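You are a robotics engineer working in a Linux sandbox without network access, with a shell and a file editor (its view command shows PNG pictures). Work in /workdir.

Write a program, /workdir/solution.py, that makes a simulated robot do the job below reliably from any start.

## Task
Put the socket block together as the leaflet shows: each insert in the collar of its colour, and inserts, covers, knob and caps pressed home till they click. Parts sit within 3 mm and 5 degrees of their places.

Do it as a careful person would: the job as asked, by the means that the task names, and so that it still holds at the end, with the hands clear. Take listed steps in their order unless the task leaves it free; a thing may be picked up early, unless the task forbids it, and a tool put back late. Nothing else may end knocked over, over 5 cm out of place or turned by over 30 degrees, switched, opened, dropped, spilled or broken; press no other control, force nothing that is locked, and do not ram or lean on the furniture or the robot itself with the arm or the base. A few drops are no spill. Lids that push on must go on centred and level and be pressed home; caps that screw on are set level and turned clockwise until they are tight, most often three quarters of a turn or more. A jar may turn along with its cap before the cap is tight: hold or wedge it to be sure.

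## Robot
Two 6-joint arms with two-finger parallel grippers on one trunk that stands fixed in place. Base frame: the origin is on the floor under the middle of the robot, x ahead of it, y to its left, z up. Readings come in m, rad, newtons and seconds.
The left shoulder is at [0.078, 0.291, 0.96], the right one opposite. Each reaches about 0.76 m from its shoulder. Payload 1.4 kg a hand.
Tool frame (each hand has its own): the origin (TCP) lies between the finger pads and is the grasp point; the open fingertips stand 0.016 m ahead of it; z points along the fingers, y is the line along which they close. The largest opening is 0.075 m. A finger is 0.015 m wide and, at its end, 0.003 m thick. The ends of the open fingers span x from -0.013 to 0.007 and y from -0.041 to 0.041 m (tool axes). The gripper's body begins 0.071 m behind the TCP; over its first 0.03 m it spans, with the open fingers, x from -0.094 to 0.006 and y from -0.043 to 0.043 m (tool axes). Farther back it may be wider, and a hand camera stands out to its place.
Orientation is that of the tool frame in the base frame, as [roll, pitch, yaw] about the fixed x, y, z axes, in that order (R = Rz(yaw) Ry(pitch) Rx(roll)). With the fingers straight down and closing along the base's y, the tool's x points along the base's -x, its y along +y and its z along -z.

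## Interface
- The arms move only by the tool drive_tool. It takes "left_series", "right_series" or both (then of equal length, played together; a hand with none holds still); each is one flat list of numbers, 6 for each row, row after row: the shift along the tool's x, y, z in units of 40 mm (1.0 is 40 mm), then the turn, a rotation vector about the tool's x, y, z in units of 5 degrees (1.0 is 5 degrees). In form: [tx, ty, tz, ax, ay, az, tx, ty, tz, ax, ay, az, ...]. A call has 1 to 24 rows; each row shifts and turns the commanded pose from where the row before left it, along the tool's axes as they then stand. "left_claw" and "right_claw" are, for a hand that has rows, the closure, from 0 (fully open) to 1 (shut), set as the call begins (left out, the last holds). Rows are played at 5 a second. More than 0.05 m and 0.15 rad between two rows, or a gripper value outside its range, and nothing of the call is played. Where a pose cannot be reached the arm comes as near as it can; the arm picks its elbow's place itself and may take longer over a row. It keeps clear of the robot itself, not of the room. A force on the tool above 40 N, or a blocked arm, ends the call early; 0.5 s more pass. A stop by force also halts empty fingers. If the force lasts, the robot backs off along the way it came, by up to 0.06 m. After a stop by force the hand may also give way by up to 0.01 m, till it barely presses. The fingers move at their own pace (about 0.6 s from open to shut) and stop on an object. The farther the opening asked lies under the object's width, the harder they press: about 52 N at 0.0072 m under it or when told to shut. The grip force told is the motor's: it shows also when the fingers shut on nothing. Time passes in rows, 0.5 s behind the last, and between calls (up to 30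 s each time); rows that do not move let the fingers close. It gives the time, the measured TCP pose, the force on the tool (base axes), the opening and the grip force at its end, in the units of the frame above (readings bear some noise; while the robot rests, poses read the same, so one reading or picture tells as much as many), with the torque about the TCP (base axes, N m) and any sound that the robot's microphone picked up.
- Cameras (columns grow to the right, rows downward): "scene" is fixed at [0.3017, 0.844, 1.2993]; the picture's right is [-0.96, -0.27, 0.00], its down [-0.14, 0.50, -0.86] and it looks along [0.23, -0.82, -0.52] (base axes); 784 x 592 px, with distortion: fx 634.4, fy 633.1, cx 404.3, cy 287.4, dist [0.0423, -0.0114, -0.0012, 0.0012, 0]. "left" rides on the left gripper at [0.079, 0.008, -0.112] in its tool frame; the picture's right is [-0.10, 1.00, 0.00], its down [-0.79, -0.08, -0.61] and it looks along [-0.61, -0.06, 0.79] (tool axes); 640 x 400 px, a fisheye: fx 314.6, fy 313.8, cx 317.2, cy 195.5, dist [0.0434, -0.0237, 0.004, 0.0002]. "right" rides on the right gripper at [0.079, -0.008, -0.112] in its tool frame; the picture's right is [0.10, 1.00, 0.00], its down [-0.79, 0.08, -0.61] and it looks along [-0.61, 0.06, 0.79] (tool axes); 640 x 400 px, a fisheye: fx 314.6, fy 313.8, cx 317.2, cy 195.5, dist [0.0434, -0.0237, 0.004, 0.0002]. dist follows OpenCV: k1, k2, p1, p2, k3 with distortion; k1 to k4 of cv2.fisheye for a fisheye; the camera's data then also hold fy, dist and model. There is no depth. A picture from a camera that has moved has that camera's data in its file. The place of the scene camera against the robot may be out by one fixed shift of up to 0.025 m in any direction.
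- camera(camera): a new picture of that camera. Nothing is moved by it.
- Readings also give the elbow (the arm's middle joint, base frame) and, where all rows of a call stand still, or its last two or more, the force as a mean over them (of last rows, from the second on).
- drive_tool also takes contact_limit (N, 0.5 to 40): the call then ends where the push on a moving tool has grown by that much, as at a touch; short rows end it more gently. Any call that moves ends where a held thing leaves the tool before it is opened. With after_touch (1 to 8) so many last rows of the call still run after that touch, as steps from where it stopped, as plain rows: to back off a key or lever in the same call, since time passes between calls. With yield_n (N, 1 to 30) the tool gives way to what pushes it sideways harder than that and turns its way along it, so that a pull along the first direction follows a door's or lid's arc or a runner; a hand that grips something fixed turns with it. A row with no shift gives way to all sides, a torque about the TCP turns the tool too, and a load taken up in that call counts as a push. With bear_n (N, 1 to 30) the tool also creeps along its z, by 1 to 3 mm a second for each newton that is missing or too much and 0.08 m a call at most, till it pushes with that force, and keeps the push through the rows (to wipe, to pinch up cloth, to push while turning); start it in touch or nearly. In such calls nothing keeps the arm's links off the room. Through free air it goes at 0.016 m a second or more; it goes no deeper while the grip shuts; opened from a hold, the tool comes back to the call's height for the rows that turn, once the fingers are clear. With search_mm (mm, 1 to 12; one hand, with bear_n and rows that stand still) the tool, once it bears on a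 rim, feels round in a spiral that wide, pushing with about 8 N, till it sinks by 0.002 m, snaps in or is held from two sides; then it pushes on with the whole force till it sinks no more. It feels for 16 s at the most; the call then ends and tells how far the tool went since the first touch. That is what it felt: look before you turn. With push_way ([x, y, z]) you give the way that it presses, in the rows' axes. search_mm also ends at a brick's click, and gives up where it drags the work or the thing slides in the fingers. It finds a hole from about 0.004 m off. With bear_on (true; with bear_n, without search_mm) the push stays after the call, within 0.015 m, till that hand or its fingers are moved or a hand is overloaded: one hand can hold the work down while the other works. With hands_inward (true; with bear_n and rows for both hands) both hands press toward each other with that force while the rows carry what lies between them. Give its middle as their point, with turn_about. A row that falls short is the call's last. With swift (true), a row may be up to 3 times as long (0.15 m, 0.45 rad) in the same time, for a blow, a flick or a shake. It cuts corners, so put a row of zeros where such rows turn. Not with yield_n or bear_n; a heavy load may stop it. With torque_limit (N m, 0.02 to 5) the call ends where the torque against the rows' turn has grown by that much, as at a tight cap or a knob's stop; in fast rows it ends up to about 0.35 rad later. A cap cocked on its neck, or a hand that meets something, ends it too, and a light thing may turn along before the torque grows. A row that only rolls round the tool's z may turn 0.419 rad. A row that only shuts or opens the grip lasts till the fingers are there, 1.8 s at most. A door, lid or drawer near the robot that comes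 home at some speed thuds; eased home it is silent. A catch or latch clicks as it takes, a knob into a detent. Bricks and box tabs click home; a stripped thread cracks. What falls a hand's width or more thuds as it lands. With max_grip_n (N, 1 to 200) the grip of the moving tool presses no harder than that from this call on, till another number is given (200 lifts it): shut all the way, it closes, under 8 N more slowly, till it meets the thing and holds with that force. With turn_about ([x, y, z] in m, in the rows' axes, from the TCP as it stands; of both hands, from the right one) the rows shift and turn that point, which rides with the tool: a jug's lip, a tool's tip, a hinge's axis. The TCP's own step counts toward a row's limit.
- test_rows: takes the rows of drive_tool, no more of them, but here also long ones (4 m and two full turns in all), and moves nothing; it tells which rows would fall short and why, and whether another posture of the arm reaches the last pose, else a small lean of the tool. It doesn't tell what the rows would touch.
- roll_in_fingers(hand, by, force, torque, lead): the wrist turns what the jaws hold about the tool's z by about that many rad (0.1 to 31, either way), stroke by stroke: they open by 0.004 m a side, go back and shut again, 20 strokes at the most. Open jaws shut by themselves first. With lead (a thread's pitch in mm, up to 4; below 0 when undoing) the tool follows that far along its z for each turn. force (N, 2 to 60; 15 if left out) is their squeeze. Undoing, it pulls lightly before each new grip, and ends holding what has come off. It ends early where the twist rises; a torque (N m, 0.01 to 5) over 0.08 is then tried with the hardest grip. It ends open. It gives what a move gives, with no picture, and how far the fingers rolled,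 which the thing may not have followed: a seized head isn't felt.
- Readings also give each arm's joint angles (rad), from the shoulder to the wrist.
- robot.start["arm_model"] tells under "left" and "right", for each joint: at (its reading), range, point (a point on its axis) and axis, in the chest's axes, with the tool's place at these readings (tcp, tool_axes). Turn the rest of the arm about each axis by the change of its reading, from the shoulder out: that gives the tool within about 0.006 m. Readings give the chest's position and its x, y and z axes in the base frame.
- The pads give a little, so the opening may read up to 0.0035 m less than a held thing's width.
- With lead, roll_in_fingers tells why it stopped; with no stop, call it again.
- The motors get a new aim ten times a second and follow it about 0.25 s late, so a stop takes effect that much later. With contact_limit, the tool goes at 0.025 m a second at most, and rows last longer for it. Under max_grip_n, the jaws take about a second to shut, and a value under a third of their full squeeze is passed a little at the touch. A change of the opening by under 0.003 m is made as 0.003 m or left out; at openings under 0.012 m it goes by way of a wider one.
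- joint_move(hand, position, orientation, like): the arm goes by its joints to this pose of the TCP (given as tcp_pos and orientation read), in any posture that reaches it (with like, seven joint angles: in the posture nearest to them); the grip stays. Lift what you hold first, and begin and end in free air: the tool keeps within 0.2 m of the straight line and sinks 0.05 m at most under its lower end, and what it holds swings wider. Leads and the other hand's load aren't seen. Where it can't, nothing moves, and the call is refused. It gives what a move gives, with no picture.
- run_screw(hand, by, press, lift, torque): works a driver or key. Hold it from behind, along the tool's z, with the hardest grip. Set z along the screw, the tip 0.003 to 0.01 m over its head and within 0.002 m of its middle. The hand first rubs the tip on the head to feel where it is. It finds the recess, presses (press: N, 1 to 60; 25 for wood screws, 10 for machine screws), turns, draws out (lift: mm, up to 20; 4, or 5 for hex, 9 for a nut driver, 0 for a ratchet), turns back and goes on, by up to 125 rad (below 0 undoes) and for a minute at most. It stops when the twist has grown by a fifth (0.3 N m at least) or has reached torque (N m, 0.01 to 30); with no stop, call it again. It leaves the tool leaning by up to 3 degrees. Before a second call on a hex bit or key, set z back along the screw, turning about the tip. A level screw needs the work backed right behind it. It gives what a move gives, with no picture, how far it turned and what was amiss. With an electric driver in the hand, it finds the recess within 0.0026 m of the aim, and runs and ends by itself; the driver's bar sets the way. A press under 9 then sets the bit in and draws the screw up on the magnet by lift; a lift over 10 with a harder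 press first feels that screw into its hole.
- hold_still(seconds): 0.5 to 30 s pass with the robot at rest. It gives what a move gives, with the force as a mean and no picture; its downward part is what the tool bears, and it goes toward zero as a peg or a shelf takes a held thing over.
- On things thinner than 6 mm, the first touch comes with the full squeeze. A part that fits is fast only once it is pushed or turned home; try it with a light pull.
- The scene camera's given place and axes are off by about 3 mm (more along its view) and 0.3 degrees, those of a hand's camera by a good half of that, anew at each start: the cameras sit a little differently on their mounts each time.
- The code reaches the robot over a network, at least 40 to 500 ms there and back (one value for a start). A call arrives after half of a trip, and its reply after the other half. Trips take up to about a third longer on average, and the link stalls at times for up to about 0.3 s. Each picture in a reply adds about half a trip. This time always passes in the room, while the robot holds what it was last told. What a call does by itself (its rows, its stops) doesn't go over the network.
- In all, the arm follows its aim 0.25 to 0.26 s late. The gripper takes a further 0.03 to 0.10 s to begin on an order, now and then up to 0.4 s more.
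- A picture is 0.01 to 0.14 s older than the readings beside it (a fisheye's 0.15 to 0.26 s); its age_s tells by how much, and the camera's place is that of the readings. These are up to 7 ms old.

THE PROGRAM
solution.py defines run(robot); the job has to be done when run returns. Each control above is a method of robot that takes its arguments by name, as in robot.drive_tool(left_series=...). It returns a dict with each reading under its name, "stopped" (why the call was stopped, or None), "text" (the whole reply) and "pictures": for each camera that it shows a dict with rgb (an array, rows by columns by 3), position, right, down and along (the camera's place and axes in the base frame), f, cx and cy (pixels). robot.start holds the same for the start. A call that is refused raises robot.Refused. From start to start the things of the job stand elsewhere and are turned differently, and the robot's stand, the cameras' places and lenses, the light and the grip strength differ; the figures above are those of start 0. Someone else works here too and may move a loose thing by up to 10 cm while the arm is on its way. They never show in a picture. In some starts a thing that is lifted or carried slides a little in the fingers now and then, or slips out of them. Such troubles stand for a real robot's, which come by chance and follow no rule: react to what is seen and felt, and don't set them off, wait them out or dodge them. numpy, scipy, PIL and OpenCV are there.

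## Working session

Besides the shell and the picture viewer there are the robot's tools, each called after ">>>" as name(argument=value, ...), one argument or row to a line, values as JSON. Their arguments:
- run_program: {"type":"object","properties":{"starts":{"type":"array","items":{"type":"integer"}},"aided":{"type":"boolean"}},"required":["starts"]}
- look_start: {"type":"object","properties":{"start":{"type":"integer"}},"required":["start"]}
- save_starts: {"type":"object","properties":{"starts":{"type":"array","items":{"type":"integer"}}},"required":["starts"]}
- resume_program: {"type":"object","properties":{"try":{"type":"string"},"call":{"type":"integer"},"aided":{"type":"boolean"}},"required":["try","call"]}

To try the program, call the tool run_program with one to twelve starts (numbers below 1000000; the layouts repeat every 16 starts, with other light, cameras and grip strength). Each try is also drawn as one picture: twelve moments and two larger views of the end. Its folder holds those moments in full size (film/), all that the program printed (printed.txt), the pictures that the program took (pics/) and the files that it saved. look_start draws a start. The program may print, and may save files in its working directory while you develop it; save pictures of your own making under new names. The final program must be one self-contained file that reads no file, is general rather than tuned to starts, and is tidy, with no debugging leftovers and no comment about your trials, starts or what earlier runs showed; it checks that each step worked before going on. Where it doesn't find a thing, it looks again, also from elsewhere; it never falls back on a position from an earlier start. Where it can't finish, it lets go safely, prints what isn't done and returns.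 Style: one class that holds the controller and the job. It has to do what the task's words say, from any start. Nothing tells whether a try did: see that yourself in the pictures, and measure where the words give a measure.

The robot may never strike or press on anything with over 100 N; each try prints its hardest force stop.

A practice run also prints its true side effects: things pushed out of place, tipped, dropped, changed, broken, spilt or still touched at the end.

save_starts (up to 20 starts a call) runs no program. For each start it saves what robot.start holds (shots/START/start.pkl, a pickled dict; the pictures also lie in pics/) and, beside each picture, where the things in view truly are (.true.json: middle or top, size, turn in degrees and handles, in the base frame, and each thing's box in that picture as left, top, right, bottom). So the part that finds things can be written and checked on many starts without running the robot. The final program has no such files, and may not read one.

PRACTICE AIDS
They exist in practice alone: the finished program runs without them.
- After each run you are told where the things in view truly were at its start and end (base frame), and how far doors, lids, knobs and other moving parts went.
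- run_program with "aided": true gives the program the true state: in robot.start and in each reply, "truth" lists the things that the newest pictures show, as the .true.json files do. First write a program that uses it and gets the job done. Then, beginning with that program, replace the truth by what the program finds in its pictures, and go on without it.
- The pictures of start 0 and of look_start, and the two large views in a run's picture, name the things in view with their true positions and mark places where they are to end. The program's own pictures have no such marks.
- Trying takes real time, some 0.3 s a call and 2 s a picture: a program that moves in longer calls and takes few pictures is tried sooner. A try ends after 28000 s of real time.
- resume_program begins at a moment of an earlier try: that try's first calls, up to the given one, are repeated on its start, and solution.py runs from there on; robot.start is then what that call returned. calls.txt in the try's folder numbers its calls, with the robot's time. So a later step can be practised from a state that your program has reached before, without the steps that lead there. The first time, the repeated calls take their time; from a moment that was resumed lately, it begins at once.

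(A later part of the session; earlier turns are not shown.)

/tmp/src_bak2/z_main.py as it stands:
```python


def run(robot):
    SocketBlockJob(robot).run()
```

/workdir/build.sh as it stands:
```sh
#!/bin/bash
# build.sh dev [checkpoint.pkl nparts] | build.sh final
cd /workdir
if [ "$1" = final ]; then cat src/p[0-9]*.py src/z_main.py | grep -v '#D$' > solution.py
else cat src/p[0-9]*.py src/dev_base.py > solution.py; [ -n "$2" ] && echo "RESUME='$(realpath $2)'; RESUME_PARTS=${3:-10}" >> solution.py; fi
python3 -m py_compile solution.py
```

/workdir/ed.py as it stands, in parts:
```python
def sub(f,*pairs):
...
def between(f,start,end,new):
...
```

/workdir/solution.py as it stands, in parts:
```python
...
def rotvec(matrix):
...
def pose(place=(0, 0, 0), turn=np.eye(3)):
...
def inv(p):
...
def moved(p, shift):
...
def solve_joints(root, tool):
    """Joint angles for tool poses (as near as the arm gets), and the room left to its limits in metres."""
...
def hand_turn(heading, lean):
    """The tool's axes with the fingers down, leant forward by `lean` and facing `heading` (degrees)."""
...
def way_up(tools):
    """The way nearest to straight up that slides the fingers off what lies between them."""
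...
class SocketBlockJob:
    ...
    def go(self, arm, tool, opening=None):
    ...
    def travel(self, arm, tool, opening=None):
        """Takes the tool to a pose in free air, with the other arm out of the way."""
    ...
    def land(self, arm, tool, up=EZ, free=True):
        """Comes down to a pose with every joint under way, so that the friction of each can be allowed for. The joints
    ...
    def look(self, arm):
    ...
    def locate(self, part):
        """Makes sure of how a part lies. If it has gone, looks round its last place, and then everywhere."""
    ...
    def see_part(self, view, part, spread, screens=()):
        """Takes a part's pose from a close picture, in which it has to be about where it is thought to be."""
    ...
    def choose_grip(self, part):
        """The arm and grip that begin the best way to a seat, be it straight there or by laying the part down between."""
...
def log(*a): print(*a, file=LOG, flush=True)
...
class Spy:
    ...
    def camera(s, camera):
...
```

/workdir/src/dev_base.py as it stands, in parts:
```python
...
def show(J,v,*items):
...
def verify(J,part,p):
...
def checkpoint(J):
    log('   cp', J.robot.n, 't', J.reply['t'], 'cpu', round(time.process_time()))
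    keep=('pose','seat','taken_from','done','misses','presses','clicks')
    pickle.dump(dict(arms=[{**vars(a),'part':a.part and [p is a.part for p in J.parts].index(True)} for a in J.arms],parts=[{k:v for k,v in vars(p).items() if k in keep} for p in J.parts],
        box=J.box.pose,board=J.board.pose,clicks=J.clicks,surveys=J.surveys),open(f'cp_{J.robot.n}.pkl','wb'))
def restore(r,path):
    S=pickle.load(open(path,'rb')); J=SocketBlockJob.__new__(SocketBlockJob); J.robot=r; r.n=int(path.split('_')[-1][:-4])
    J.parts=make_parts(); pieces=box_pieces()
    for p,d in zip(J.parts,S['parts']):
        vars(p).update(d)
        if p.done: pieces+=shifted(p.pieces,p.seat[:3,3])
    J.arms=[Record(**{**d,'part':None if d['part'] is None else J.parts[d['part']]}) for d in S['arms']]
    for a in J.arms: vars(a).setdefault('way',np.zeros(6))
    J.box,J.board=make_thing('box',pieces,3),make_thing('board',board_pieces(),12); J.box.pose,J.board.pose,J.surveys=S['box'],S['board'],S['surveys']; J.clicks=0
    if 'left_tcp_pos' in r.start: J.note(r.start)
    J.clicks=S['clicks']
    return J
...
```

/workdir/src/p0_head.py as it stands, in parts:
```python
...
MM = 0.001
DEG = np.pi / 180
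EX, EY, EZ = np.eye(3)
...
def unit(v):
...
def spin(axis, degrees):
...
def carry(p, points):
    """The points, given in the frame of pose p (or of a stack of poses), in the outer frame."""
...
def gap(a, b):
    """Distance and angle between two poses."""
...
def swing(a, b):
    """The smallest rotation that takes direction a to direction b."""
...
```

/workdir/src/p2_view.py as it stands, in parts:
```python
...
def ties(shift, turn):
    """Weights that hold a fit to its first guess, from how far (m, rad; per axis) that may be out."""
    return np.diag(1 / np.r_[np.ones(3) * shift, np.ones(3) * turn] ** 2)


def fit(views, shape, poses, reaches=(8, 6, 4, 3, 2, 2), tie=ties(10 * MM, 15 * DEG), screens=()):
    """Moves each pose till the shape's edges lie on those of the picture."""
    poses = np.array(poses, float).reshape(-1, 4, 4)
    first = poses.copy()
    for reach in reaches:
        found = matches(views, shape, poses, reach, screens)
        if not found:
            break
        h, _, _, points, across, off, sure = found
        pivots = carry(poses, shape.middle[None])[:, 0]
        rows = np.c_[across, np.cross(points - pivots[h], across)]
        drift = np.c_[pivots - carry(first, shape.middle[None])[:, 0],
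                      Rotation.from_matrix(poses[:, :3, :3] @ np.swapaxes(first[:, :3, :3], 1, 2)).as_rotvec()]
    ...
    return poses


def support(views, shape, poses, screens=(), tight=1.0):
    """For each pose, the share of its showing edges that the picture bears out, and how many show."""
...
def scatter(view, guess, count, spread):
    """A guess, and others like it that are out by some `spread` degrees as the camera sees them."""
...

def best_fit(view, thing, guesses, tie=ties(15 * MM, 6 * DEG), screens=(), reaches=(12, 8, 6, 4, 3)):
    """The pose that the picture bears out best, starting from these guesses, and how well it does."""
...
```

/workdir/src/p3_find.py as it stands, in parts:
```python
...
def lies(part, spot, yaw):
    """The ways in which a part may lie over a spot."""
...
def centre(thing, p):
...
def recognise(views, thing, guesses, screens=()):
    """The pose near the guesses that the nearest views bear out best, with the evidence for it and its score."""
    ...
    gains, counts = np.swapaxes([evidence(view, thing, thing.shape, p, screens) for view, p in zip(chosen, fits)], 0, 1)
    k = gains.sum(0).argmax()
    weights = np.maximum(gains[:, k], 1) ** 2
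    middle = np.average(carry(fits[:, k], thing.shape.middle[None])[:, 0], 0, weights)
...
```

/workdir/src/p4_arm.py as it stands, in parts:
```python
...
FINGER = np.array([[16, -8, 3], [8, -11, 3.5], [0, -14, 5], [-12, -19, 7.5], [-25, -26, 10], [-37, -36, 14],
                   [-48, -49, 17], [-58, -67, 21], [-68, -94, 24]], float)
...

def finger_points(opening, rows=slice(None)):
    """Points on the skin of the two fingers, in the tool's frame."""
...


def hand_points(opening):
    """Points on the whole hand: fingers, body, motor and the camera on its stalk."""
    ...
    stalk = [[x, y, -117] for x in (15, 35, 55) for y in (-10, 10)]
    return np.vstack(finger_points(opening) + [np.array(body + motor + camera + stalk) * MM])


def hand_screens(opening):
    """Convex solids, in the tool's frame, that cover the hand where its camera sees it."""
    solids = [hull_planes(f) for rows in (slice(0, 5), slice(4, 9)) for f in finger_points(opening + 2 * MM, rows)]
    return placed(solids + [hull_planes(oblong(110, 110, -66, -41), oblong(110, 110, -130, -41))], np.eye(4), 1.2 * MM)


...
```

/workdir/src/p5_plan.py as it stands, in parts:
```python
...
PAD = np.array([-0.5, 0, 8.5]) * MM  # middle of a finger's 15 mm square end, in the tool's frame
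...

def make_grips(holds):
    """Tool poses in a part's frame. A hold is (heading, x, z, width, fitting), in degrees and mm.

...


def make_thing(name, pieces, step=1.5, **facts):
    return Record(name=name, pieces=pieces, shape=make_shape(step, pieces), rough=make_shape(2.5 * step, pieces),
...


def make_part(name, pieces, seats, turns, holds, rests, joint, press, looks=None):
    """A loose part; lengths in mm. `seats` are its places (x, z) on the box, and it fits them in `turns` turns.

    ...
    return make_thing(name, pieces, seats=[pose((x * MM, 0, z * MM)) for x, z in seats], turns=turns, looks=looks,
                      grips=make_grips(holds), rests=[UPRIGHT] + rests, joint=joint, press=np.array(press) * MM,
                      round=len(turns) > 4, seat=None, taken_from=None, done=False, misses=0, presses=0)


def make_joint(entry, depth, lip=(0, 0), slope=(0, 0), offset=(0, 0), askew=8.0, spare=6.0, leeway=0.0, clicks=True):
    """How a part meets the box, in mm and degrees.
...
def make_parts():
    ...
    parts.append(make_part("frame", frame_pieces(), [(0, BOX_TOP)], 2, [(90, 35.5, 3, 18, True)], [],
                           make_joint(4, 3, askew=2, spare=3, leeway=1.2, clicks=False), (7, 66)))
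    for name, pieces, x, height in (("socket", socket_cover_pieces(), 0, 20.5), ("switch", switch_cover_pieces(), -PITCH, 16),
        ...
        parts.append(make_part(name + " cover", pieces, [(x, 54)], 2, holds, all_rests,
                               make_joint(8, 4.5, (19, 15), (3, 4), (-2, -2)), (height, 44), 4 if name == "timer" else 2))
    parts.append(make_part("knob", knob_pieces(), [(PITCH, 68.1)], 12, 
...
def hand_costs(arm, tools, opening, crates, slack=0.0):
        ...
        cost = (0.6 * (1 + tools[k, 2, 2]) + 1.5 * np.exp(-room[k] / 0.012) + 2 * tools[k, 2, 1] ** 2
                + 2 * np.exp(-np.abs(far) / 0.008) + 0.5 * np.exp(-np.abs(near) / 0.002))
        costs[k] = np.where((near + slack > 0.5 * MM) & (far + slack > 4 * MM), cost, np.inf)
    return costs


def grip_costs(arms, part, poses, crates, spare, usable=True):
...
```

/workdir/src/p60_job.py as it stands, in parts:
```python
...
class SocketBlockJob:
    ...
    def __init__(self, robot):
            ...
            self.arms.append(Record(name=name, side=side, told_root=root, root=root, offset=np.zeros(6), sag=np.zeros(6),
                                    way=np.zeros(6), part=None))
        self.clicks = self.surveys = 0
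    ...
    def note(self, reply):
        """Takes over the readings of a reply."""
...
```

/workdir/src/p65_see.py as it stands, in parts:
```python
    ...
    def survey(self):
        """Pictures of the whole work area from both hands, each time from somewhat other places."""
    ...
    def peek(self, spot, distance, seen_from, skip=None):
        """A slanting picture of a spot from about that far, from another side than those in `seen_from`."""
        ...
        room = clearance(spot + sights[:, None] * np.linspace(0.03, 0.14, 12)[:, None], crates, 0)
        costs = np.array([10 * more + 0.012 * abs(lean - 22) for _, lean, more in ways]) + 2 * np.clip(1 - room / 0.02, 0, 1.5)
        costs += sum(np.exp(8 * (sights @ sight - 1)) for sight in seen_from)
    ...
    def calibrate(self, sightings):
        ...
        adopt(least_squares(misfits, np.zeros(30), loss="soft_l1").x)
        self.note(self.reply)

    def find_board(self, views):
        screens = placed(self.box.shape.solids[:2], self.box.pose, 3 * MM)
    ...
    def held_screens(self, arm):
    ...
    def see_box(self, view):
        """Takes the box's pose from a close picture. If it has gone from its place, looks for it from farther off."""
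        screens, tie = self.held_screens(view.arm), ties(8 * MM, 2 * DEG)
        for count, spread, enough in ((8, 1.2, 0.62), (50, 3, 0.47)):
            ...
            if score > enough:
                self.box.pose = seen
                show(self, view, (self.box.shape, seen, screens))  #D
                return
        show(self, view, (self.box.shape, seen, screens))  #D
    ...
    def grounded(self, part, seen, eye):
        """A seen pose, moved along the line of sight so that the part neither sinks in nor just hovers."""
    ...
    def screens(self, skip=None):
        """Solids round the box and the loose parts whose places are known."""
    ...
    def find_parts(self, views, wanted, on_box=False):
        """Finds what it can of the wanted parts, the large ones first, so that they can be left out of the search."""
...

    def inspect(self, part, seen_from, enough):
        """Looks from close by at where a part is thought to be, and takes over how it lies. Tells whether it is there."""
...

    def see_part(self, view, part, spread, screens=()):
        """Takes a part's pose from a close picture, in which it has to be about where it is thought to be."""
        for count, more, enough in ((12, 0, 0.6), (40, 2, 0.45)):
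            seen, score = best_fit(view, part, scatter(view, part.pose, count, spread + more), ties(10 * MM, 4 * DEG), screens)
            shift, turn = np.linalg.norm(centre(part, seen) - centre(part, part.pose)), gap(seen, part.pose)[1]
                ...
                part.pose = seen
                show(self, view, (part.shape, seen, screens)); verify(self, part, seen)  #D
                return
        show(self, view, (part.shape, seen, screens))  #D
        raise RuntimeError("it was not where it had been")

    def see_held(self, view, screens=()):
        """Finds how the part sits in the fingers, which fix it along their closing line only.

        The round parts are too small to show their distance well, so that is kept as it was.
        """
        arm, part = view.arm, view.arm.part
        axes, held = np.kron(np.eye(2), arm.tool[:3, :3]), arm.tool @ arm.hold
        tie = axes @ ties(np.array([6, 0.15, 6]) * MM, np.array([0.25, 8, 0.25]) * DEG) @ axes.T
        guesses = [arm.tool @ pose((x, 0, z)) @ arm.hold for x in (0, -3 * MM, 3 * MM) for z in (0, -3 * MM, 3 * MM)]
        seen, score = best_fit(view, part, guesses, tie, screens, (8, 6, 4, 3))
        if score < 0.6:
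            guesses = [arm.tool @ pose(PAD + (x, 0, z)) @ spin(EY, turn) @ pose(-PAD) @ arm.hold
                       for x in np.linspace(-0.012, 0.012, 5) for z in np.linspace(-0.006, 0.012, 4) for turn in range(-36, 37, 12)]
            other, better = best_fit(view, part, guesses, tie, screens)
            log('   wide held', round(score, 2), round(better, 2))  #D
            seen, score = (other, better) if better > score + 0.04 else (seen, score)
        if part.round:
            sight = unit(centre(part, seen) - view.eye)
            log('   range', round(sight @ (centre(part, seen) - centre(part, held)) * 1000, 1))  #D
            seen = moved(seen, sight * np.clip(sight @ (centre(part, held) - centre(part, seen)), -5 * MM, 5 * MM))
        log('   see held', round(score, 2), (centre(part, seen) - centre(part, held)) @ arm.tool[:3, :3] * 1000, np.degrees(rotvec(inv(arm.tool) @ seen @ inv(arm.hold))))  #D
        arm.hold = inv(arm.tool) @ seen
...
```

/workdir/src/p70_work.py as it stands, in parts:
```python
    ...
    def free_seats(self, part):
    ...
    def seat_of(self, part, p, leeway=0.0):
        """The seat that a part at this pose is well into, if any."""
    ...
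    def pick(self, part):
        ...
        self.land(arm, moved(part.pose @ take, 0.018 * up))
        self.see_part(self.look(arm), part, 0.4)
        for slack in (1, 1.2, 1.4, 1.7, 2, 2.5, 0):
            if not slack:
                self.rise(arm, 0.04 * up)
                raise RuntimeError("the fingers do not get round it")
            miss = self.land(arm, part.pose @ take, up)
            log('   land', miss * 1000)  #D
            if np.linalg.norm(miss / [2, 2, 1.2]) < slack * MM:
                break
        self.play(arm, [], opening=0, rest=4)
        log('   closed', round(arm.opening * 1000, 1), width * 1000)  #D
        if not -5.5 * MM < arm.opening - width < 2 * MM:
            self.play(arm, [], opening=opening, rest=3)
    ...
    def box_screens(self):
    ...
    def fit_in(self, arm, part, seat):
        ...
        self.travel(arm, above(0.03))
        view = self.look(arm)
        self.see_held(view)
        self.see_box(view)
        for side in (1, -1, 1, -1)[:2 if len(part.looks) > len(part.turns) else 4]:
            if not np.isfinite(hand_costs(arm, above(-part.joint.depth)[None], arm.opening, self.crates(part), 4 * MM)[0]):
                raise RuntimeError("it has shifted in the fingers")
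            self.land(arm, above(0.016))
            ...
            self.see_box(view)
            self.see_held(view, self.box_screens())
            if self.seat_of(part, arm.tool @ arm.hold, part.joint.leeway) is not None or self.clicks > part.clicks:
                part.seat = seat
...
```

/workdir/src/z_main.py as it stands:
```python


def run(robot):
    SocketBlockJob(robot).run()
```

View /workdir/v/s.png

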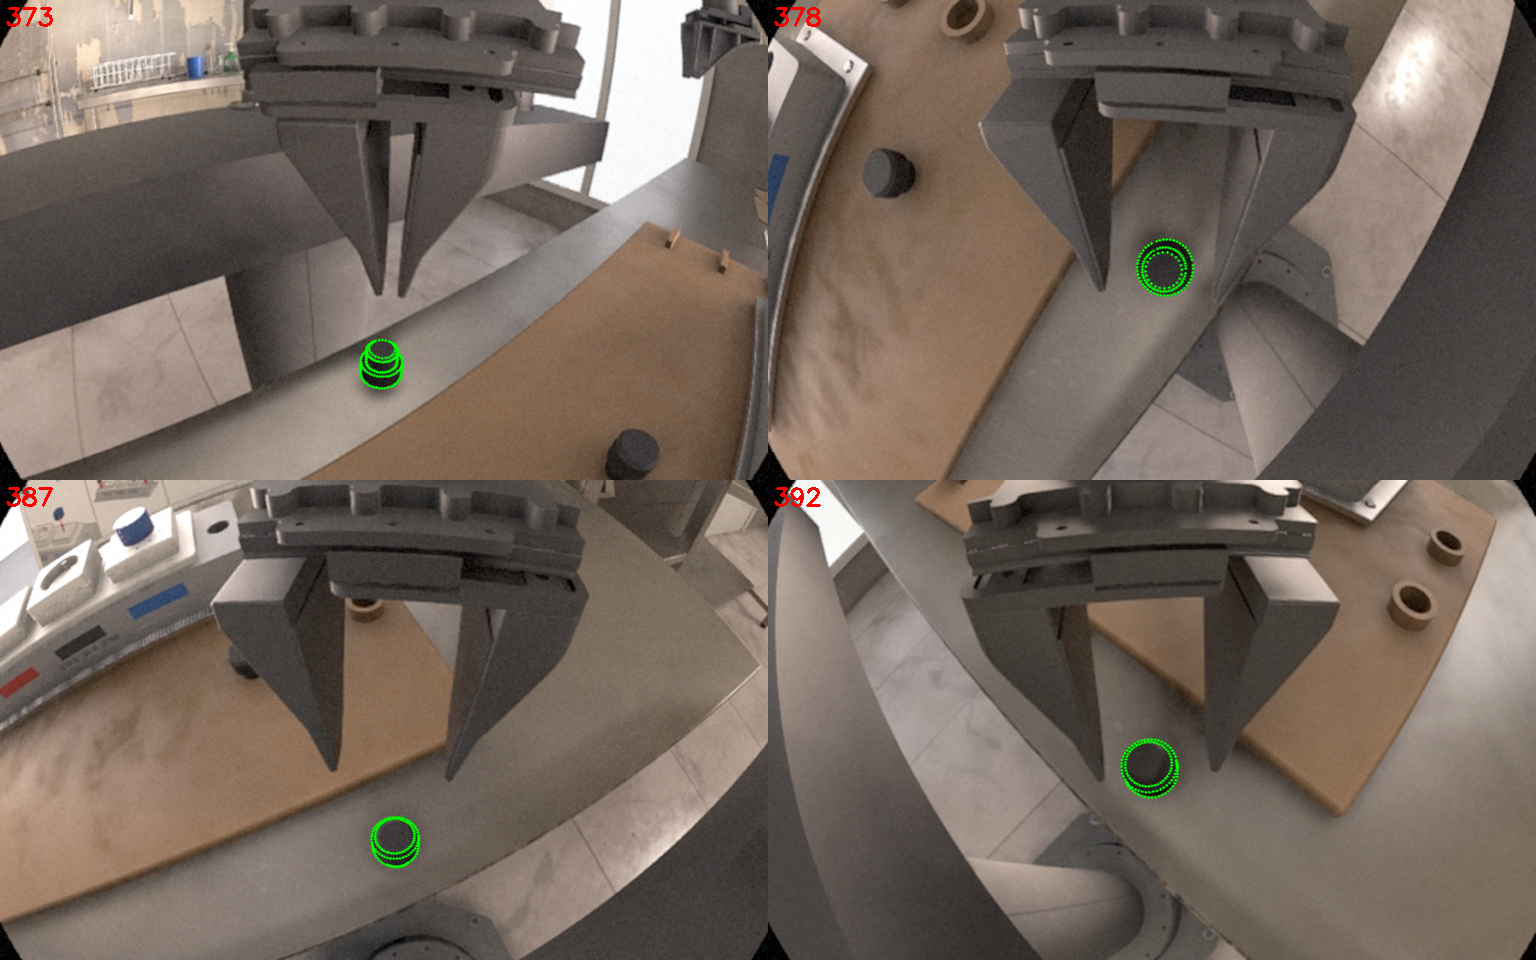

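```bash
cd /workdir; cat > x4.py <<'E'
def experiment(J):
    part=[p for p in J.parts if not p.done][0]; J.locate(part)
    arm,take,width,fitting=J.choose_grip(part); opening,up=width+.018,way_up(part.pose@take)
    J.travel(arm,moved(part.pose@take,.04*up),opening); J.see_part(J.look(arm),part,1.2)
    log('X',J.board.pose[:3,3]*1000,(part.pose@take)[:3,3]*1000, (part.pose@take)[:3,:3]*10)
    for h in (.03,.024,.018,.012,.006,0):
        t=moved(part.pose@take,h*up); m=J.land(arm,t,up,free=False); log('X trial',h,m*1000,np.degrees(rotvec(inv(t)@arm.tool)),arm.force,np.array(J.reply['right_ft_torque'])*10,np.degrees(solve_joints(arm.root,t)[0]-arm.q))
    J.robot.r.camera(camera='scene')
    J.travel=J.go
    other=J.arms[0]; J.go(other,pose((.36,.03,.87),hand_turn(-125,40))); J.look(other)
E
./build.sh dev runs/030_start4/cp_371.pkl; cat x4.py >> solution.py
```

```text
(no output)
```

>>> resume_program(
  try="030_start4",
  call=371,
)

```text
start 4: the program ran to its end; ended at 812 s after 14 calls; force stops 0; side effects: sb board is still touched; picture: runs/031_start4/film.png
truly, at the start (base frame, m): wall box middle [0.484, 0.095, 0.777], turned -90.0 degrees; cover frame middle [0.422, 0.318, 0.765], turned 0.0 degrees; switch insert middle [0.391, 0.405, 0.761], turned 64.0 degrees; socket insert middle [0.306, -0.187, 0.76], turned 164.0 degrees; timer insert middle [0.257, 0.29, 0.77], turned 12.0 degrees; switch cover middle [0.334, 0.117, 0.76], turned -117.0 degrees; socket cover middle [0.382, 0.215, 0.762], turned -115.0 degrees; timer cover middle [0.259, 0.008, 0.761], turned -70.0 degrees; timer knob middle [0.442, -0.166, 0.748], turned 118.0 degrees; blanking cap middle [0.234, -0.063, 0.751], turned 169.0 degrees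; blanking cap middle [0.37, -0.026, 0.763], turned -67.0 degrees; brown parts board middle [0.41, 0.11, 0.751], turned -90.0 degrees; tart middle [0.516, 0.533, 0.754], turned 147.0 degrees
truly, at the end (base frame, m): wall box middle [0.484, 0.095, 0.777], turned -90.0 degrees; cover frame middle [0.484, 0.096, 0.802], turned -90.0 degrees; timer insert middle [0.484, 0.024, 0.793], turned 90.0 degrees; switch cover middle [0.484, 0.167, 0.814], turned -90.0 degrees; socket cover middle [0.484, 0.095, 0.817], turned -90.0 degrees; timer cover middle [0.484, 0.024, 0.818], turned 90.0 degrees; timer knob middle [0.484, 0.024, 0.829], turned 64.0 degrees; blanking cap middle [0.234, -0.063, 0.751], turned 169.0 degrees; blanking cap middle [0.37, -0.026, 0.763], turned -67.0 degrees; brown parts board middle [0.41, 0.11, 0.751], turned -90.0 degrees; socket block leaflet middle [0.787, 0.02, 0.873], turned -94.0 degrees
```

```bash
cd /workdir; cat runs/031*/dev.log | cut -c1-200; ls runs/031*/pics | tail -3
```

```text
   pic 373
   inspect 0.52 [ 1.4 -3.7 -0.9] tilt 179
plan cap 0.53 1.22 3.9
   see part 0.73 [-0.6  0.8 -0.9] 0.5
   pic 376
X [410.6 111.9 740.0] [234.9 -64.9 758.6] [[-3.2  9.1 -2.8]
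 [ 6.9  4.2  5.9]
 [ 6.5 -0.0 -7.6]]
X trial 0.03 [-1.4 -0.3  1.9] [ 0.3 -0.2  0.2] [-1.4  0.7  1.3] [-0.4  0.0 -0.3] [-0.0 -0.7  0.7 -0.4  0.2  0.0]
X trial 0.024 [-0.9 -0.3  0.4] [ 0.1 -0.1  0.1] [-1.0  0.0  1.0] [-0.4 -0.2 -0.3] [-0.0 -0.2  0.3 -0.3  0.1 -0.0]
X trial 0.018 [-2.0 -0.6  0.3] [ 0.3 -0.0 -0.1] [-1.2  0.7  0.9] [-0.5 -0.3 -0.4] [ 0.1 -0.4  0.9 -1.0  0.0  0.4]
X trial 0.012 [-2.1  0.0  0.4] [ 0.1 -0.3  0.1] [-1.0 -1.1  2.4] [-1.8 -2.0 -1.2] [ 0.1 -0.1  0.5 -0.6  0.3  0.1]
X trial 0.006 [ 0.3  0.4 -5.9] [ 0.1  0.5 -0.0] [-5.5 -3.0 11.5] [-8.0 -7.8 -4.9] [ 0.3  1.2  0.0 -1.6 -0.5  0.5]
X trial 0 [  0.3  -0.2 -13.8] [0.2 1.9 0.0] [-6.3 -6.6 18.6] [-14.4 -13.4  -8.4] [ 0.7  2.2  0.1 -3.2 -1.9  1.1]
431_scene.png
433_left.json
433_left.png
```

View /workdir/runs/031_start4/pics/433_left.png

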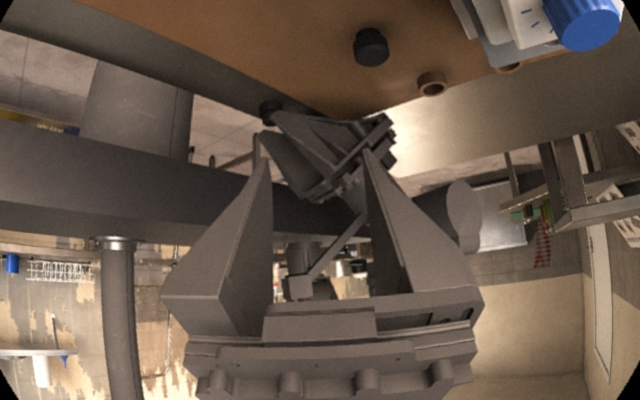

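```bash
cd /workdir; for d in runs/030_start* runs/025_start6; do awk '/^PART/{p=$2" "$3} /see held/{s=$3; h=1} /see part/{s=$3;h=0} /seat off/&&p!~/frame/{printf "%s %s%s %s|", substr(p,1,2) substr(p,index(p," ")+1,1), h?"H":"R", s, $0}END{print ""}' $d/dev.log | sed 's/ *seat off//g; s/\[ */[/g; s/  */ /g; s/\.0 / /g'; done
```

```text
soi H0.63 [0.3 1.2 12.5] [-2.4 0.9 -0.3]|soi R0.55 [-0.3 -2.4 3.0] [0.8 0.1 0.8]|swi H0.77 [-0.3 1 13.7] [-0.3 -0.2 0.3]|swi R0.72 [0.2 1.9 0.9] [1.4 -0.1 0.4]|tii H0.7 [-0 1.1 13.0] [-0.9 0.4 -0.0]|tii R0.54 [0.7 -3.6 2.6] [-4 -0.6 -1.4]|
soi H0.61 [-0 -2.5 11.5] [-10.3 0.4 -0.2]|soi H0.58 [0.3 1.1 12.5] [-0.4 0.6 -0.2]|soi R0.67 [0.1 1.8 0.7] [-0.2 0.2 0.6]|swi H0.71 [0.1 1.6 14.3] [1.7 0.6 0.6]|swi R0.6 [2 -7.3 2.6] [-0.4 0 -0.2]|swi R0.6 [1 2.8 -0.4] [0.6 1.2 -0.3]|swi R0.61 [0.3 2.7 0.6] [0.2 -0.2 -0.1]|tii H0.72 [-0.1 0.9 12.9] [-1.3 0.3 0.0]|tii R0.67 [0.1 1.5 0.8] [0.3 -0.1 1.3]|
soi H0.62 [-0.2 0.5 13.6] [-3.3 0.6 0.3]|soi R0.61 [-0.7 1.7 1.4] [-2.1 0.5 1.2]|swi H0.74 [-0.5 -1 14.4] [-5.7 0.9 0.4]|swi R0.74 [0 0.9 1.0] [0.2 -0 -0.6]|tii H0.72 [-0.2 1.1 19.7] [0.1 -0 0.3]|tii R0.71 [0.1 0.9 1.1] [0.7 -0.5 -0.1]|
soi H0.63 [0.2 -0.5 13.8] [-4.2 0.9 -0.2]|soi R0.69 [0 0.6 1.0] [-0 -0.3 -0.7]|swi H0.77 [-0.1 -0.4 17.9] [0.1 -0.6 0.0]|swi R0.67 [1 1.6 1.1] [1.1 -0.8 0.3]|tii H0.75 [0.1 -0.5 16.2] [0.6 1.9 0.4]|tii R0.71 [0.7 -1.1 1.9] [-0.5 -1 -0.9]|soc H0.76 [0.3 -0.9 2.2] [-0.9 -0 0.2]|soc R0.81 [0.2 -0.4 1.7] [-0.4 0.4 -0.3]|swc H0.74 [0.4 -0.4 0.8] [0.1 -0.7 0.2]|swc R0.73 [0.2 -0.4 0.4] [0.4 0.4 0.3]|tic H0.81 [-2.9 0.5 7.0] [0 1.4 0.8]|tic H0.81 [-3.3 0.9 5.6] [0.5 -3.1 0.5]|tic R0.82 [-3.9 3.2 3.0] [-0.3 -10.4 0.0]|tic R0.82 [-5 2.5 4.8] [-1 -10.1 0.2]|tic H0.74 [-3.5 1.8 8.5] [0.1 -0.1 0.3]|tic H0.73 [-0.3 0.9 9.9] [0.1 -0.7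 -0.1]|tic H0.76 [-0.1 0.5 0.8] [-0.3 -0.4 0.4]|tic R0.79 [0.1 0.1 0.7] [-0.8 0.6 0.4]|kn3 H0.78 [0.2 -0.2 1.3] [-1.6 -0.4 0.2]|kn3 R0.83 [0.3 -1.3 2.1] [-2.1 -0 0.8]|ca3 H0.52 [-7.7 -1.8 -0.7] [-1.4 0.4 1.0]|ca3 H0.44 [0.1 -1.1 8.4] [-0.9 -5.7 0.3]|ca3 H0.42 [-3.5 6.4 8.6] [0.8 2.1 0.4]|ca3 H0.41 [3.7 0.6 0.3] [0.1 -0.4 0.9]|ca3 R0.81 [0 0.8 -0.3] [0.8 -0.2 -0.9]|ca4 H0.61 [-1 -0 2.3] [0.2 3.5 0.1]|ca4 R0.66 [0.8 1.1 -0.8] [1 -0.3 -0.1]|
soi H0.64 [0.3 1.2 13.9] [-0.5 0.5 -0.2]|soi R0.61 [0.3 0.9 0.7] [0.2 -0.3 -0.2]|swi H0.83 [-0.2 -0.1 13.6] [-1 -0.5 -0.0]|swi R0.73 [0.8 -2.8 2.9] [-0.7 -1.3 -0.4]|tii H0.78 [0.4 0.7 13.6] [-0.3 0 -0.1]|tii R0.66 [0.4 1 0.8] [0.2 -0.5 -0.5]|soc H0.85 [0.2 0.2 1.5] [-0.2 -0.3 -0.0]|soc R0.87 [0.7 0.2 1.5] [-0.6 0.2 0.3]|swc H0.65 [0.5 -0.2 1.1] [-0.5 -0.1 -0.3]|swc R0.74 [-0.6 1.5 0.1] [0.5 -0.1 -0.3]|tic H0.73 [-0.3 1.2 0.7] [0 0.3 0.0]|tic R0.83 [-0.4 1.7 -0.3] [-0.6 0.1 0.3]|kn2 H0.8 [0.2 -0.2 1.6] [-0.2 -1.2 0.2]|kn2 R0.85 [0 -0.4 1.5] [-2.4 -0.1 -0.8]|ca3 H0.63 [-0.3 0.1 5.1] [1.4 1.6 0.1]|ca3 R0.79 [-0.1 1.9 -0.8] [0.5 -0.3 -0.5]|ca3 H0.8 [-0.1 0.2 1.3] [0 -0.5 -0.2]|ca3 R0.84 [0.1 1 0.2] [0.5 0.2 -0.3]|
```

```bash
cd /workdir; cat > /tmp/e.py <<'E'
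from ed import *
sub('p2_view.py','''tie=ties(10 * MM, 15 * DEG), screens=()):
    """Moves each pose till the shape's edges lie on those of the picture."""''','''tie=ties(10 * MM, 15 * DEG), screens=(), anchor=None):
    """Moves each pose till the shape's edges lie on those of the picture; it is tied to the anchor, or else to its start."""''',
'first = poses.copy()','first = poses.copy() if anchor is None else np.broadcast_to(anchor, poses.shape)',
'"""Weights that hold a fit to its first guess, from how far (m, rad; per axis) that may be out."""','"""Weights that hold a fit to a guess, from how far (m, rad; per axis) that may be out."""')
between('p2_view.py','def best_fit(',None,'''def merit(view, shape, poses, screens=()):
    """For each pose, by how many edge samples the picture bears it out better than chance would."""
    shares, counts = support([view], shape, poses, screens)
    return counts * (shares - 0.3)


def best_fit(view, thing, guesses, tie=ties(15 * MM, 6 * DEG), screens=(), reaches=(12, 8, 6, 4, 3), anchor=None):
    """The pose that the picture bears out best, starting from these guesses, and how well it does."""
    poses = fit([view], thing.rough, guesses, reaches, tie, screens, anchor)
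    best = fit([view], thing.shape, poses[merit(view, thing.rough, poses, screens).argmax()], (3, 2, 2, 2), tie, screens, anchor)
    return best[0], support([view], thing.shape, best, screens)[0][0]
''')
sub('p3_find.py','''    k = gains.sum(0).argmax()
''','''    sunk = carry(guesses, thing.shape.points)[..., 2].min() - carry(fits, thing.shape.points)[..., 2].min(-1)
    gains *= 1 - np.clip((sunk - 3 * MM) / 0.02, 0, 0.4)
    k = gains.sum(0).argmax()
''')
between('p4_arm.py','def finger_points(','def hand_points(','''def finger_points(opening, sections):
    """Points on the skin of the two fingers, in the tool's frame."""
    return [np.array([[x, side * (opening / 2 / MM + y), z] for z, flare, thick in sections
                      for x in np.linspace(7, flare, 3 if z > -20 else 5) for y in (0, thick)]) * MM for side in (-1, 1)]


''')
sub('p4_arm.py','    return np.vstack(finger_points(opening) +','    hull = np.c_[FINGER[:, 0], np.interp(FINGER[:, 0], (-54, 16), (-94, -8)), FINGER[:, 2]]\n    return np.vstack(finger_points(opening, hull) +',
'for rows in (slice(0, 5), slice(4, 9)) for f in finger_points(opening + 2 * MM, rows)]','for rows in (FINGER[:5], FINGER[4:]) for f in finger_points(opening + 2 * MM, rows)]')
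between('p5_plan.py','def make_grips(','def make_thing(','''def make_grips(holds, setback):
    """Tool poses in a part's frame. A hold is (heading, x, z, width, fitting), in degrees and mm.

    A hold for fitting keeps the fingers above z; any other has their ends centred there and comes from all round.
    A hand that leans far, to reach far, takes hold nearer by `setback`.
    """
    rows = []
    for heading, x, z, width, fitting in holds:
        for back, lean in itertools.product((0, 180), range(-40, 61, 5) if fitting else range(-180, 180, 10)):
            rise = 7.5 * (abs(np.cos(lean * DEG)) + abs(np.sin(lean * DEG))) * fitting
            place = (x, 0, z + rise) + hand_turn(heading + back, 0)[:, 0] * np.interp(lean, (25, 40), (0, setback))
            rows.append((pose(place * MM, hand_turn(heading + back, lean)) @ pose(-PAD), width * MM, fitting))
    tools, widths, fitting = map(np.array, zip(*rows))
    return Record(tool=tools, width=widths, fitting=fitting)


''')
sub('p5_plan.py','press, looks=None):','press, looks=None, setback=0):','make_grips(holds),','make_grips(holds, setback),',
'make_joint(4, 3, askew=2, spare=3, leeway=1.2, clicks=False), (7, 66))','make_joint(4, 4, askew=3, spare=3, leeway=1.6, clicks=False), (7, 66), setback=15)',
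'make_joint(8, 4.5,','make_joint(8, 7,',
'''                + 2 * np.exp(-np.abs(far) / 0.008) + 0.5 * np.exp(-np.abs(near) / 0.002))
''','''                + 2 * np.exp(-np.abs(far) / 0.008) + 0.5 * np.exp(-np.abs(near) / 0.002)
                + 2 * np.maximum(0.7 + tools[k, 2, 2], 0))
        for blocked in arm.blocked:
            cost += 3 * np.exp(-np.sum(((tools[k] - blocked) / [0.6, 0.6, 0.6, 0.03]) ** 2, axis=(1, 2)))
''')
sub('p60_job.py','way=np.zeros(6), part=None','way=np.zeros(6), blocked=[], part=None')
sub('p65_see.py','''        self.note(self.reply)

    def find_board''','''        self.upright = self.box.pose[:3, 2]
        self.note(self.reply)

    def find_board''')
between('p65_see.py','        screens, tie = self.held_screens(view.arm), ties(8','        show(self, view, (self.box.shape, seen, screens))  #D\n        shifts','''        screens, tie = self.held_screens(view.arm), ties(8 * MM, np.array([0.3, 0.3, 1.5]) * DEG)
        anchor = pose(self.box.pose[:3, 3], swing(self.box.pose[:3, 2], self.upright) @ self.box.pose[:3, :3])
        for count, spread, enough in ((8, 1.2, 0.62), (50, 3, 0.47)):
            seen, score = best_fit(view, self.box, scatter(view, anchor, count, spread), tie, screens, anchor=anchor)
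            log('   see box', round(score, 2), (seen - self.box.pose)[:3, 3] * 1000, np.degrees(rotvec(seen @ inv(anchor))))  #D
            if score > enough:
                self.box.pose, self.upright = seen, unit(4 * self.upright + seen[:3, 2])
                show(self, view, (self.box.shape, seen, screens))  #D
                return
''')
sub('p65_see.py','''                self.box.pose = seen
                break''','''                self.box.pose, self.upright = seen, seen[:3, 2]
                break''','0.012 * abs(lean - 22)','0.02 * abs(lean - 24)')
between('p65_see.py','    def inspect(','    def see_part(','''    def sits_in(self, view, part, seat):
        """Whether the picture shows the part well into this seat."""
        self.see_box(view)
        home = self.box.pose @ seat
        guesses = [home @ pose(height * EZ) for height in np.arange(0, part.joint.entry + 2 * MM, 2 * MM)]
        tie = ties(np.array([0.1, 0.1, 10]) * MM, np.array([0.3, 0.3, 0.1]) * DEG)
        seen, score = best_fit(view, part, guesses, tie, self.box_screens(), (4, 3, 2), home)
        log('   sits', round(score, 2), (inv(home) @ seen)[:3, 3] * 1000); show(self, view, (part.shape, seen, ()))  #D
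        return score > 0.42 and self.seat_of(part, seen) is not None

    def inspect(self, part, seen_from, enough):
        """Looks from close by at where a part is thought to be, and takes over how it lies. Tells whether it is there."""
        middle = centre(part, part.pose)
        view = self.peek(middle, 0.19, seen_from, part)
        for seat in self.free_seats(part):
            if np.linalg.norm(centre(part, self.box.pose @ seat) - middle) < 0.06 and self.sits_in(view, part, seat):
                part.seat, part.pose = seat, self.box.pose @ seat
                return True
        foot = np.r_[middle[:2], carry(part.pose, part.shape.points)[:, 2].min()]
        found = recognise([view], part, np.vstack([[part.pose], lies(part, foot, 0)]), self.screens(part))
        show(self, view, (part.shape, found.pose, ())); log('   inspect', round(found.score, 2), (centre(part, found.pose) - middle) * 1000, 'tilt', round(np.degrees(np.arccos(found.pose[2, 2])))); verify(self, part, found.pose)  #D
        if found.score > enough:
            seen = min(found.pose @ part.looks, key=lambda p: gap(p, part.pose)[1])
            part.pose = self.grounded(part, seen, view.eye)
        return found.score > enough

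    def locate(self, part):
        """Makes sure of how a part lies. If it has gone, looks round its last place, and then everywhere."""
        seen_from = []
        for turn, enough in enumerate((0.42, 0.36, 0.3, 0.27, 0.24, 0.24)):
            last = part.pose
            if last is not None and self.inspect(part, seen_from, enough):
                return
            if last is not None and turn % 3 == 0:
                views, wanted = [self.peek(centre(part, last), 0.3, seen_from, part) for _ in range(2)], [part]
            else:
                views, wanted = self.survey(), [other for other in self.parts if not other.done]
            self.find_parts(views, wanted)
            if part.pose is None:
                self.find_parts(views, [part], on_box=True)
            if part.pose is None:
                part.pose = last
        raise LookupError("it is nowhere to be seen")

''')
between('p65_see.py','    def see_held(',"        log('   see held'",'''    def see_held(self, view, screens=()):
        """Finds how the part sits in the fingers, which fix it along their closing line only. Tells whether it shows.

        What the picture shows badly stays as it was: so does the distance of the round parts, which are too small.
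        """
        arm, part = view.arm, view.arm.part
        axes, held = np.kron(np.eye(2), arm.tool[:3, :3]), arm.tool @ arm.hold
        loose, tight = (axes @ ties(np.array([shift, 0.15, shift]) * MM, np.array([0.25, turn, 0.25]) * DEG) @ axes.T
                        for shift, turn in ((6, 8), (0.7, 0.7)))
        sight = np.r_[unit(centre(part, held) - view.eye), 0, 0, 0]
        tight += part.round * np.outer(sight, sight) / (0.1 * MM) ** 2
        guesses = [moved(held, np.cross(sight[:3], arm.tool[:3, 1]) * shift * MM) for shift in (0, -2, 2, -5, 5)]
        seen, score = best_fit(view, part, guesses, tight, screens, (6, 4, 4, 3), held)
        if score < 0.55 and not screens:
            guesses = [arm.tool @ pose(PAD + (x, 0, z)) @ spin(EY, turn) @ pose(-PAD) @ arm.hold
                       for x in np.linspace(-0.012, 0.012, 5) for z in np.linspace(-0.006, 0.012, 4) for turn in range(-36, 37, 12)]
            other, better = best_fit(view, part, guesses, loose)
            near, far = merit(view, part.shape, [seen, other])
            log('   wide held', round(score, 2), round(better, 2), round(near), round(far))  #D
            seen, score = (other, better) if far > 1.3 * near + 8 else (seen, score)
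''')
sub('p70_work.py','''        self.see_part(self.look(arm), part, 0.4)
        for slack in (1, 1.2, 1.4, 1.7, 2, 2.5, 0):
            if not slack:
                self.rise(arm, 0.04 * up)
                raise RuntimeError("the fingers do not get round it")
            miss = self.land(arm, part.pose @ take, up)
            log('   land', miss * 1000)  #D
            if np.linalg.norm(miss / [2, 2, 1.2]) < slack * MM:
                break
''','''        self.see_part(self.look(arm), part, 0.4)
        sag = arm.sag
        for slack in (1, 1.2, 1.4, 1.7, 2, 2.5, 3):
            miss = self.land(arm, part.pose @ take, up)
            log('   land', miss * 1000)  #D
            if np.linalg.norm(miss / [2, 2, 1.2]) < slack * MM:
                break
            if slack == 3 or miss[2] < -7 * MM:
                arm.sag, arm.blocked = sag, arm.blocked + [part.pose @ take]
                self.rise(arm, 0.04 * up)
                raise RuntimeError("the fingers do not get round it")
''','''            self.see_held(view, self.box_screens())
            if self.seat_of(part, arm.tool @ arm.hold, part.joint.leeway) is not None or self.clicks > part.clicks:''',
'''            shows = self.see_held(view, self.box_screens())
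            if shows and self.seat_of(part, arm.tool @ arm.hold, part.joint.leeway) is not None or self.clicks > part.clicks:''',
'''        view = self.look(arm)
        self.see_box(view)
        part.pose = self.box.pose @ seat @ pose((0, 0, 2 * MM))
        self.see_part(view, part, 0.4, self.box_screens())
        if self.seat_of(part, part.pose) is None and self.clicks == part.clicks:
''','''        if not self.sits_in(self.look(arm), part, seat) and self.clicks == part.clicks:
''')
sub('p65_see.py','def see_part(self, view, part, spread, screens=()):','def see_part(self, view, part, spread):','ties(10 * MM, 4 * DEG), screens)','ties(10 * MM, 4 * DEG))',
'show(self, view, (part.shape, seen, screens)); verify(self, part, seen)  #D\n                return\n        show(self, view, (part.shape, seen, screens))  #D','show(self, view, (part.shape, seen, ())); verify(self, part, seen)  #D\n                return\n        show(self, view, (part.shape, seen, ()))  #D')
sub('dev_base.py',"vars(a).setdefault('way',np.zeros(6))","vars(a).setdefault('way',np.zeros(6)); vars(a).setdefault('blocked',[])\n    J.upright=S.get('upright',S['box'][:3,2])","surveys=J.surveys)","surveys=J.surveys,upright=J.upright)")
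E
PYTHONPATH=. python3 /tmp/e.py; cat t34.py fake.py par.sh; cat t27.py
```

```text
from t27 import *
import core
def tl(p): return round(np.degrees(np.arccos(np.clip(p[2,2],-1,1))))
for n in map(int,sys.argv[1:]):
    J,V,T=caljob(n); P=pickle.load(open(f'v/parts{n}.pkl','rb')); t0=time.time(); o=[]
    for p,q in zip(J.parts,P): p.pose=q
    if P[0] is None: J.parts[0].pose=tpose([t for t in T if t['name']=='socket insert'][0])
    for p in J.parts:
        s=f'{p.name[:2]}{p.name[-3:]}({tl(p.pose)})'
        try:
            for k in range(5):
                arm,take,w,fit_=J.choose_grip(p); a=180-tl(p.pose@take); arm.hold=inv(take); arm.fitting=fit_; arm.opening=arm.width=w; p.taken_from=p.pose; p.pose=None
                seat,goal=J.choose_goal(arm,p); s+=f' {arm.name[0]}{a}>{180-tl(goal@inv(arm.hold))}'
                if seat is not None: break
                p.pose=goal
            else: s+=' LOOP'
            p.seat=seat if seat is not None else J.free_seats(p)[0]
            ways = np.array([p.seat @ pose((0, 0, p.press[0] + 3 * MM), hand_turn(h, l)) @ pose(-TIP) for h in (0, 90, 180, 270) for l in range(10, 61, 5)])
            c=np.array([hand_costs(a,J.box.pose@ways,p.press[1],J.crates(p)) for a in J.arms]); s+=f' p{10+5*(c.argmin()%11)}' if c.min()<50 else ' NOPRESS'
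        except RuntimeError as e: s+=' FAIL'; p.seat=J.free_seats(p)[0]
        p.done=True; p.pose=None; o.append(s)
    print(n,' | '.join(o),round(time.time()-t0),flush=True)
"""A job object fed from stored survey runs."""
from off import *
from tools_truth import truth
TN={'frame':'cover frame','knob':'timer knob','cap':'blanking cap'}
def tpose(t,h=None): return pose(np.array(t['centre'])-[0,0,(h or t['size'][2])/2],rot(EZ*t['yaw']*DEG))
def job(n):
    run=glob.glob(f'/workdir/runs/02[34]_start{n}')[0]; st,S=load(run); mounts,first=pickle.load(open(run+'/mounts.pkl','rb'))
    st=dict(st); st['pictures']=first; J=SocketBlockJob(Record(start=st))
    V=[J.aim(make_view(s.pic,arm=J.arms[HANDS.index(s.hand)],read=s.q,opening=s.opening,tag=s.tag,truth=s.truth)) for s in S]
    return J,V,truth(n%16)
def caljob(n):
    J,V,T=job(n); A,B,board=pickle.load(open(f'v/cal{n}.pkl','rb'))
    for a,(root,off) in zip(J.arms,A): a.root,a.offset=root,off
    J.box.pose=B; J.board.pose=board; J.note(J.reply)
    return J,[J.aim(v) for v in V],T
#!/bin/bash
export OMP_NUM_THREADS=1 OPENBLAS_NUM_THREADS=1
(python3 $1 $(seq 16 23) > /tmp/a.txt 2>&1 &  python3 $1 $(seq 24 31) > /tmp/b.txt 2>&1; wait); cat /tmp/a.txt /tmp/b.txt
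from fake import *
def tilt(p): return np.degrees(np.arccos(np.clip(p[2,2],-1,1)))
def judge(p,P,T):
    m=centre(p,P); c=[t for t in T if t['name']==TN.get(p.name,p.name)]; t=min(c,key=lambda t:np.linalg.norm(m-t['centre'])); d=np.linalg.norm(m-t['centre'])
    dy=(np.degrees(np.arctan2(P[1,0],P[0,0]))-t['yaw']+90)%180-90
    if p.name=='timer cover': dy=(dy+45)%90-45
    bad=d>.012 or abs(tilt(P)-t['tilt'])>10 or (len(p.turns)<4 and t['tilt']<40 and abs(dy)>12)
    return bad,f"d{d*1000:.0f} t{tilt(P):.0f}:{t['tilt']} y{dy:.0f}"
if __name__=='__main__':
  for n in map(int,sys.argv[1:]):
    J,V,T=caljob(n); V=[v for v in V if v.tag=='survey']; t1=time.time(); J.finds=[]
    J.find_parts(V,J.parts); o=[]
    for p in J.parts:
        if p.pose is None: o.append(f'[{p.name} MISSING]'); continue
        bad,s=judge(p,p.pose,T); o.append(f'[{p.name} {p.found.score:.2f} {s}]' if bad else f'{p.found.score:.2f}')
    print(n,*o,round(time.time()-t1),flush=True)
    pickle.dump([p.pose for p in J.parts],open(f'v/parts{n}.pkl','wb'))
```

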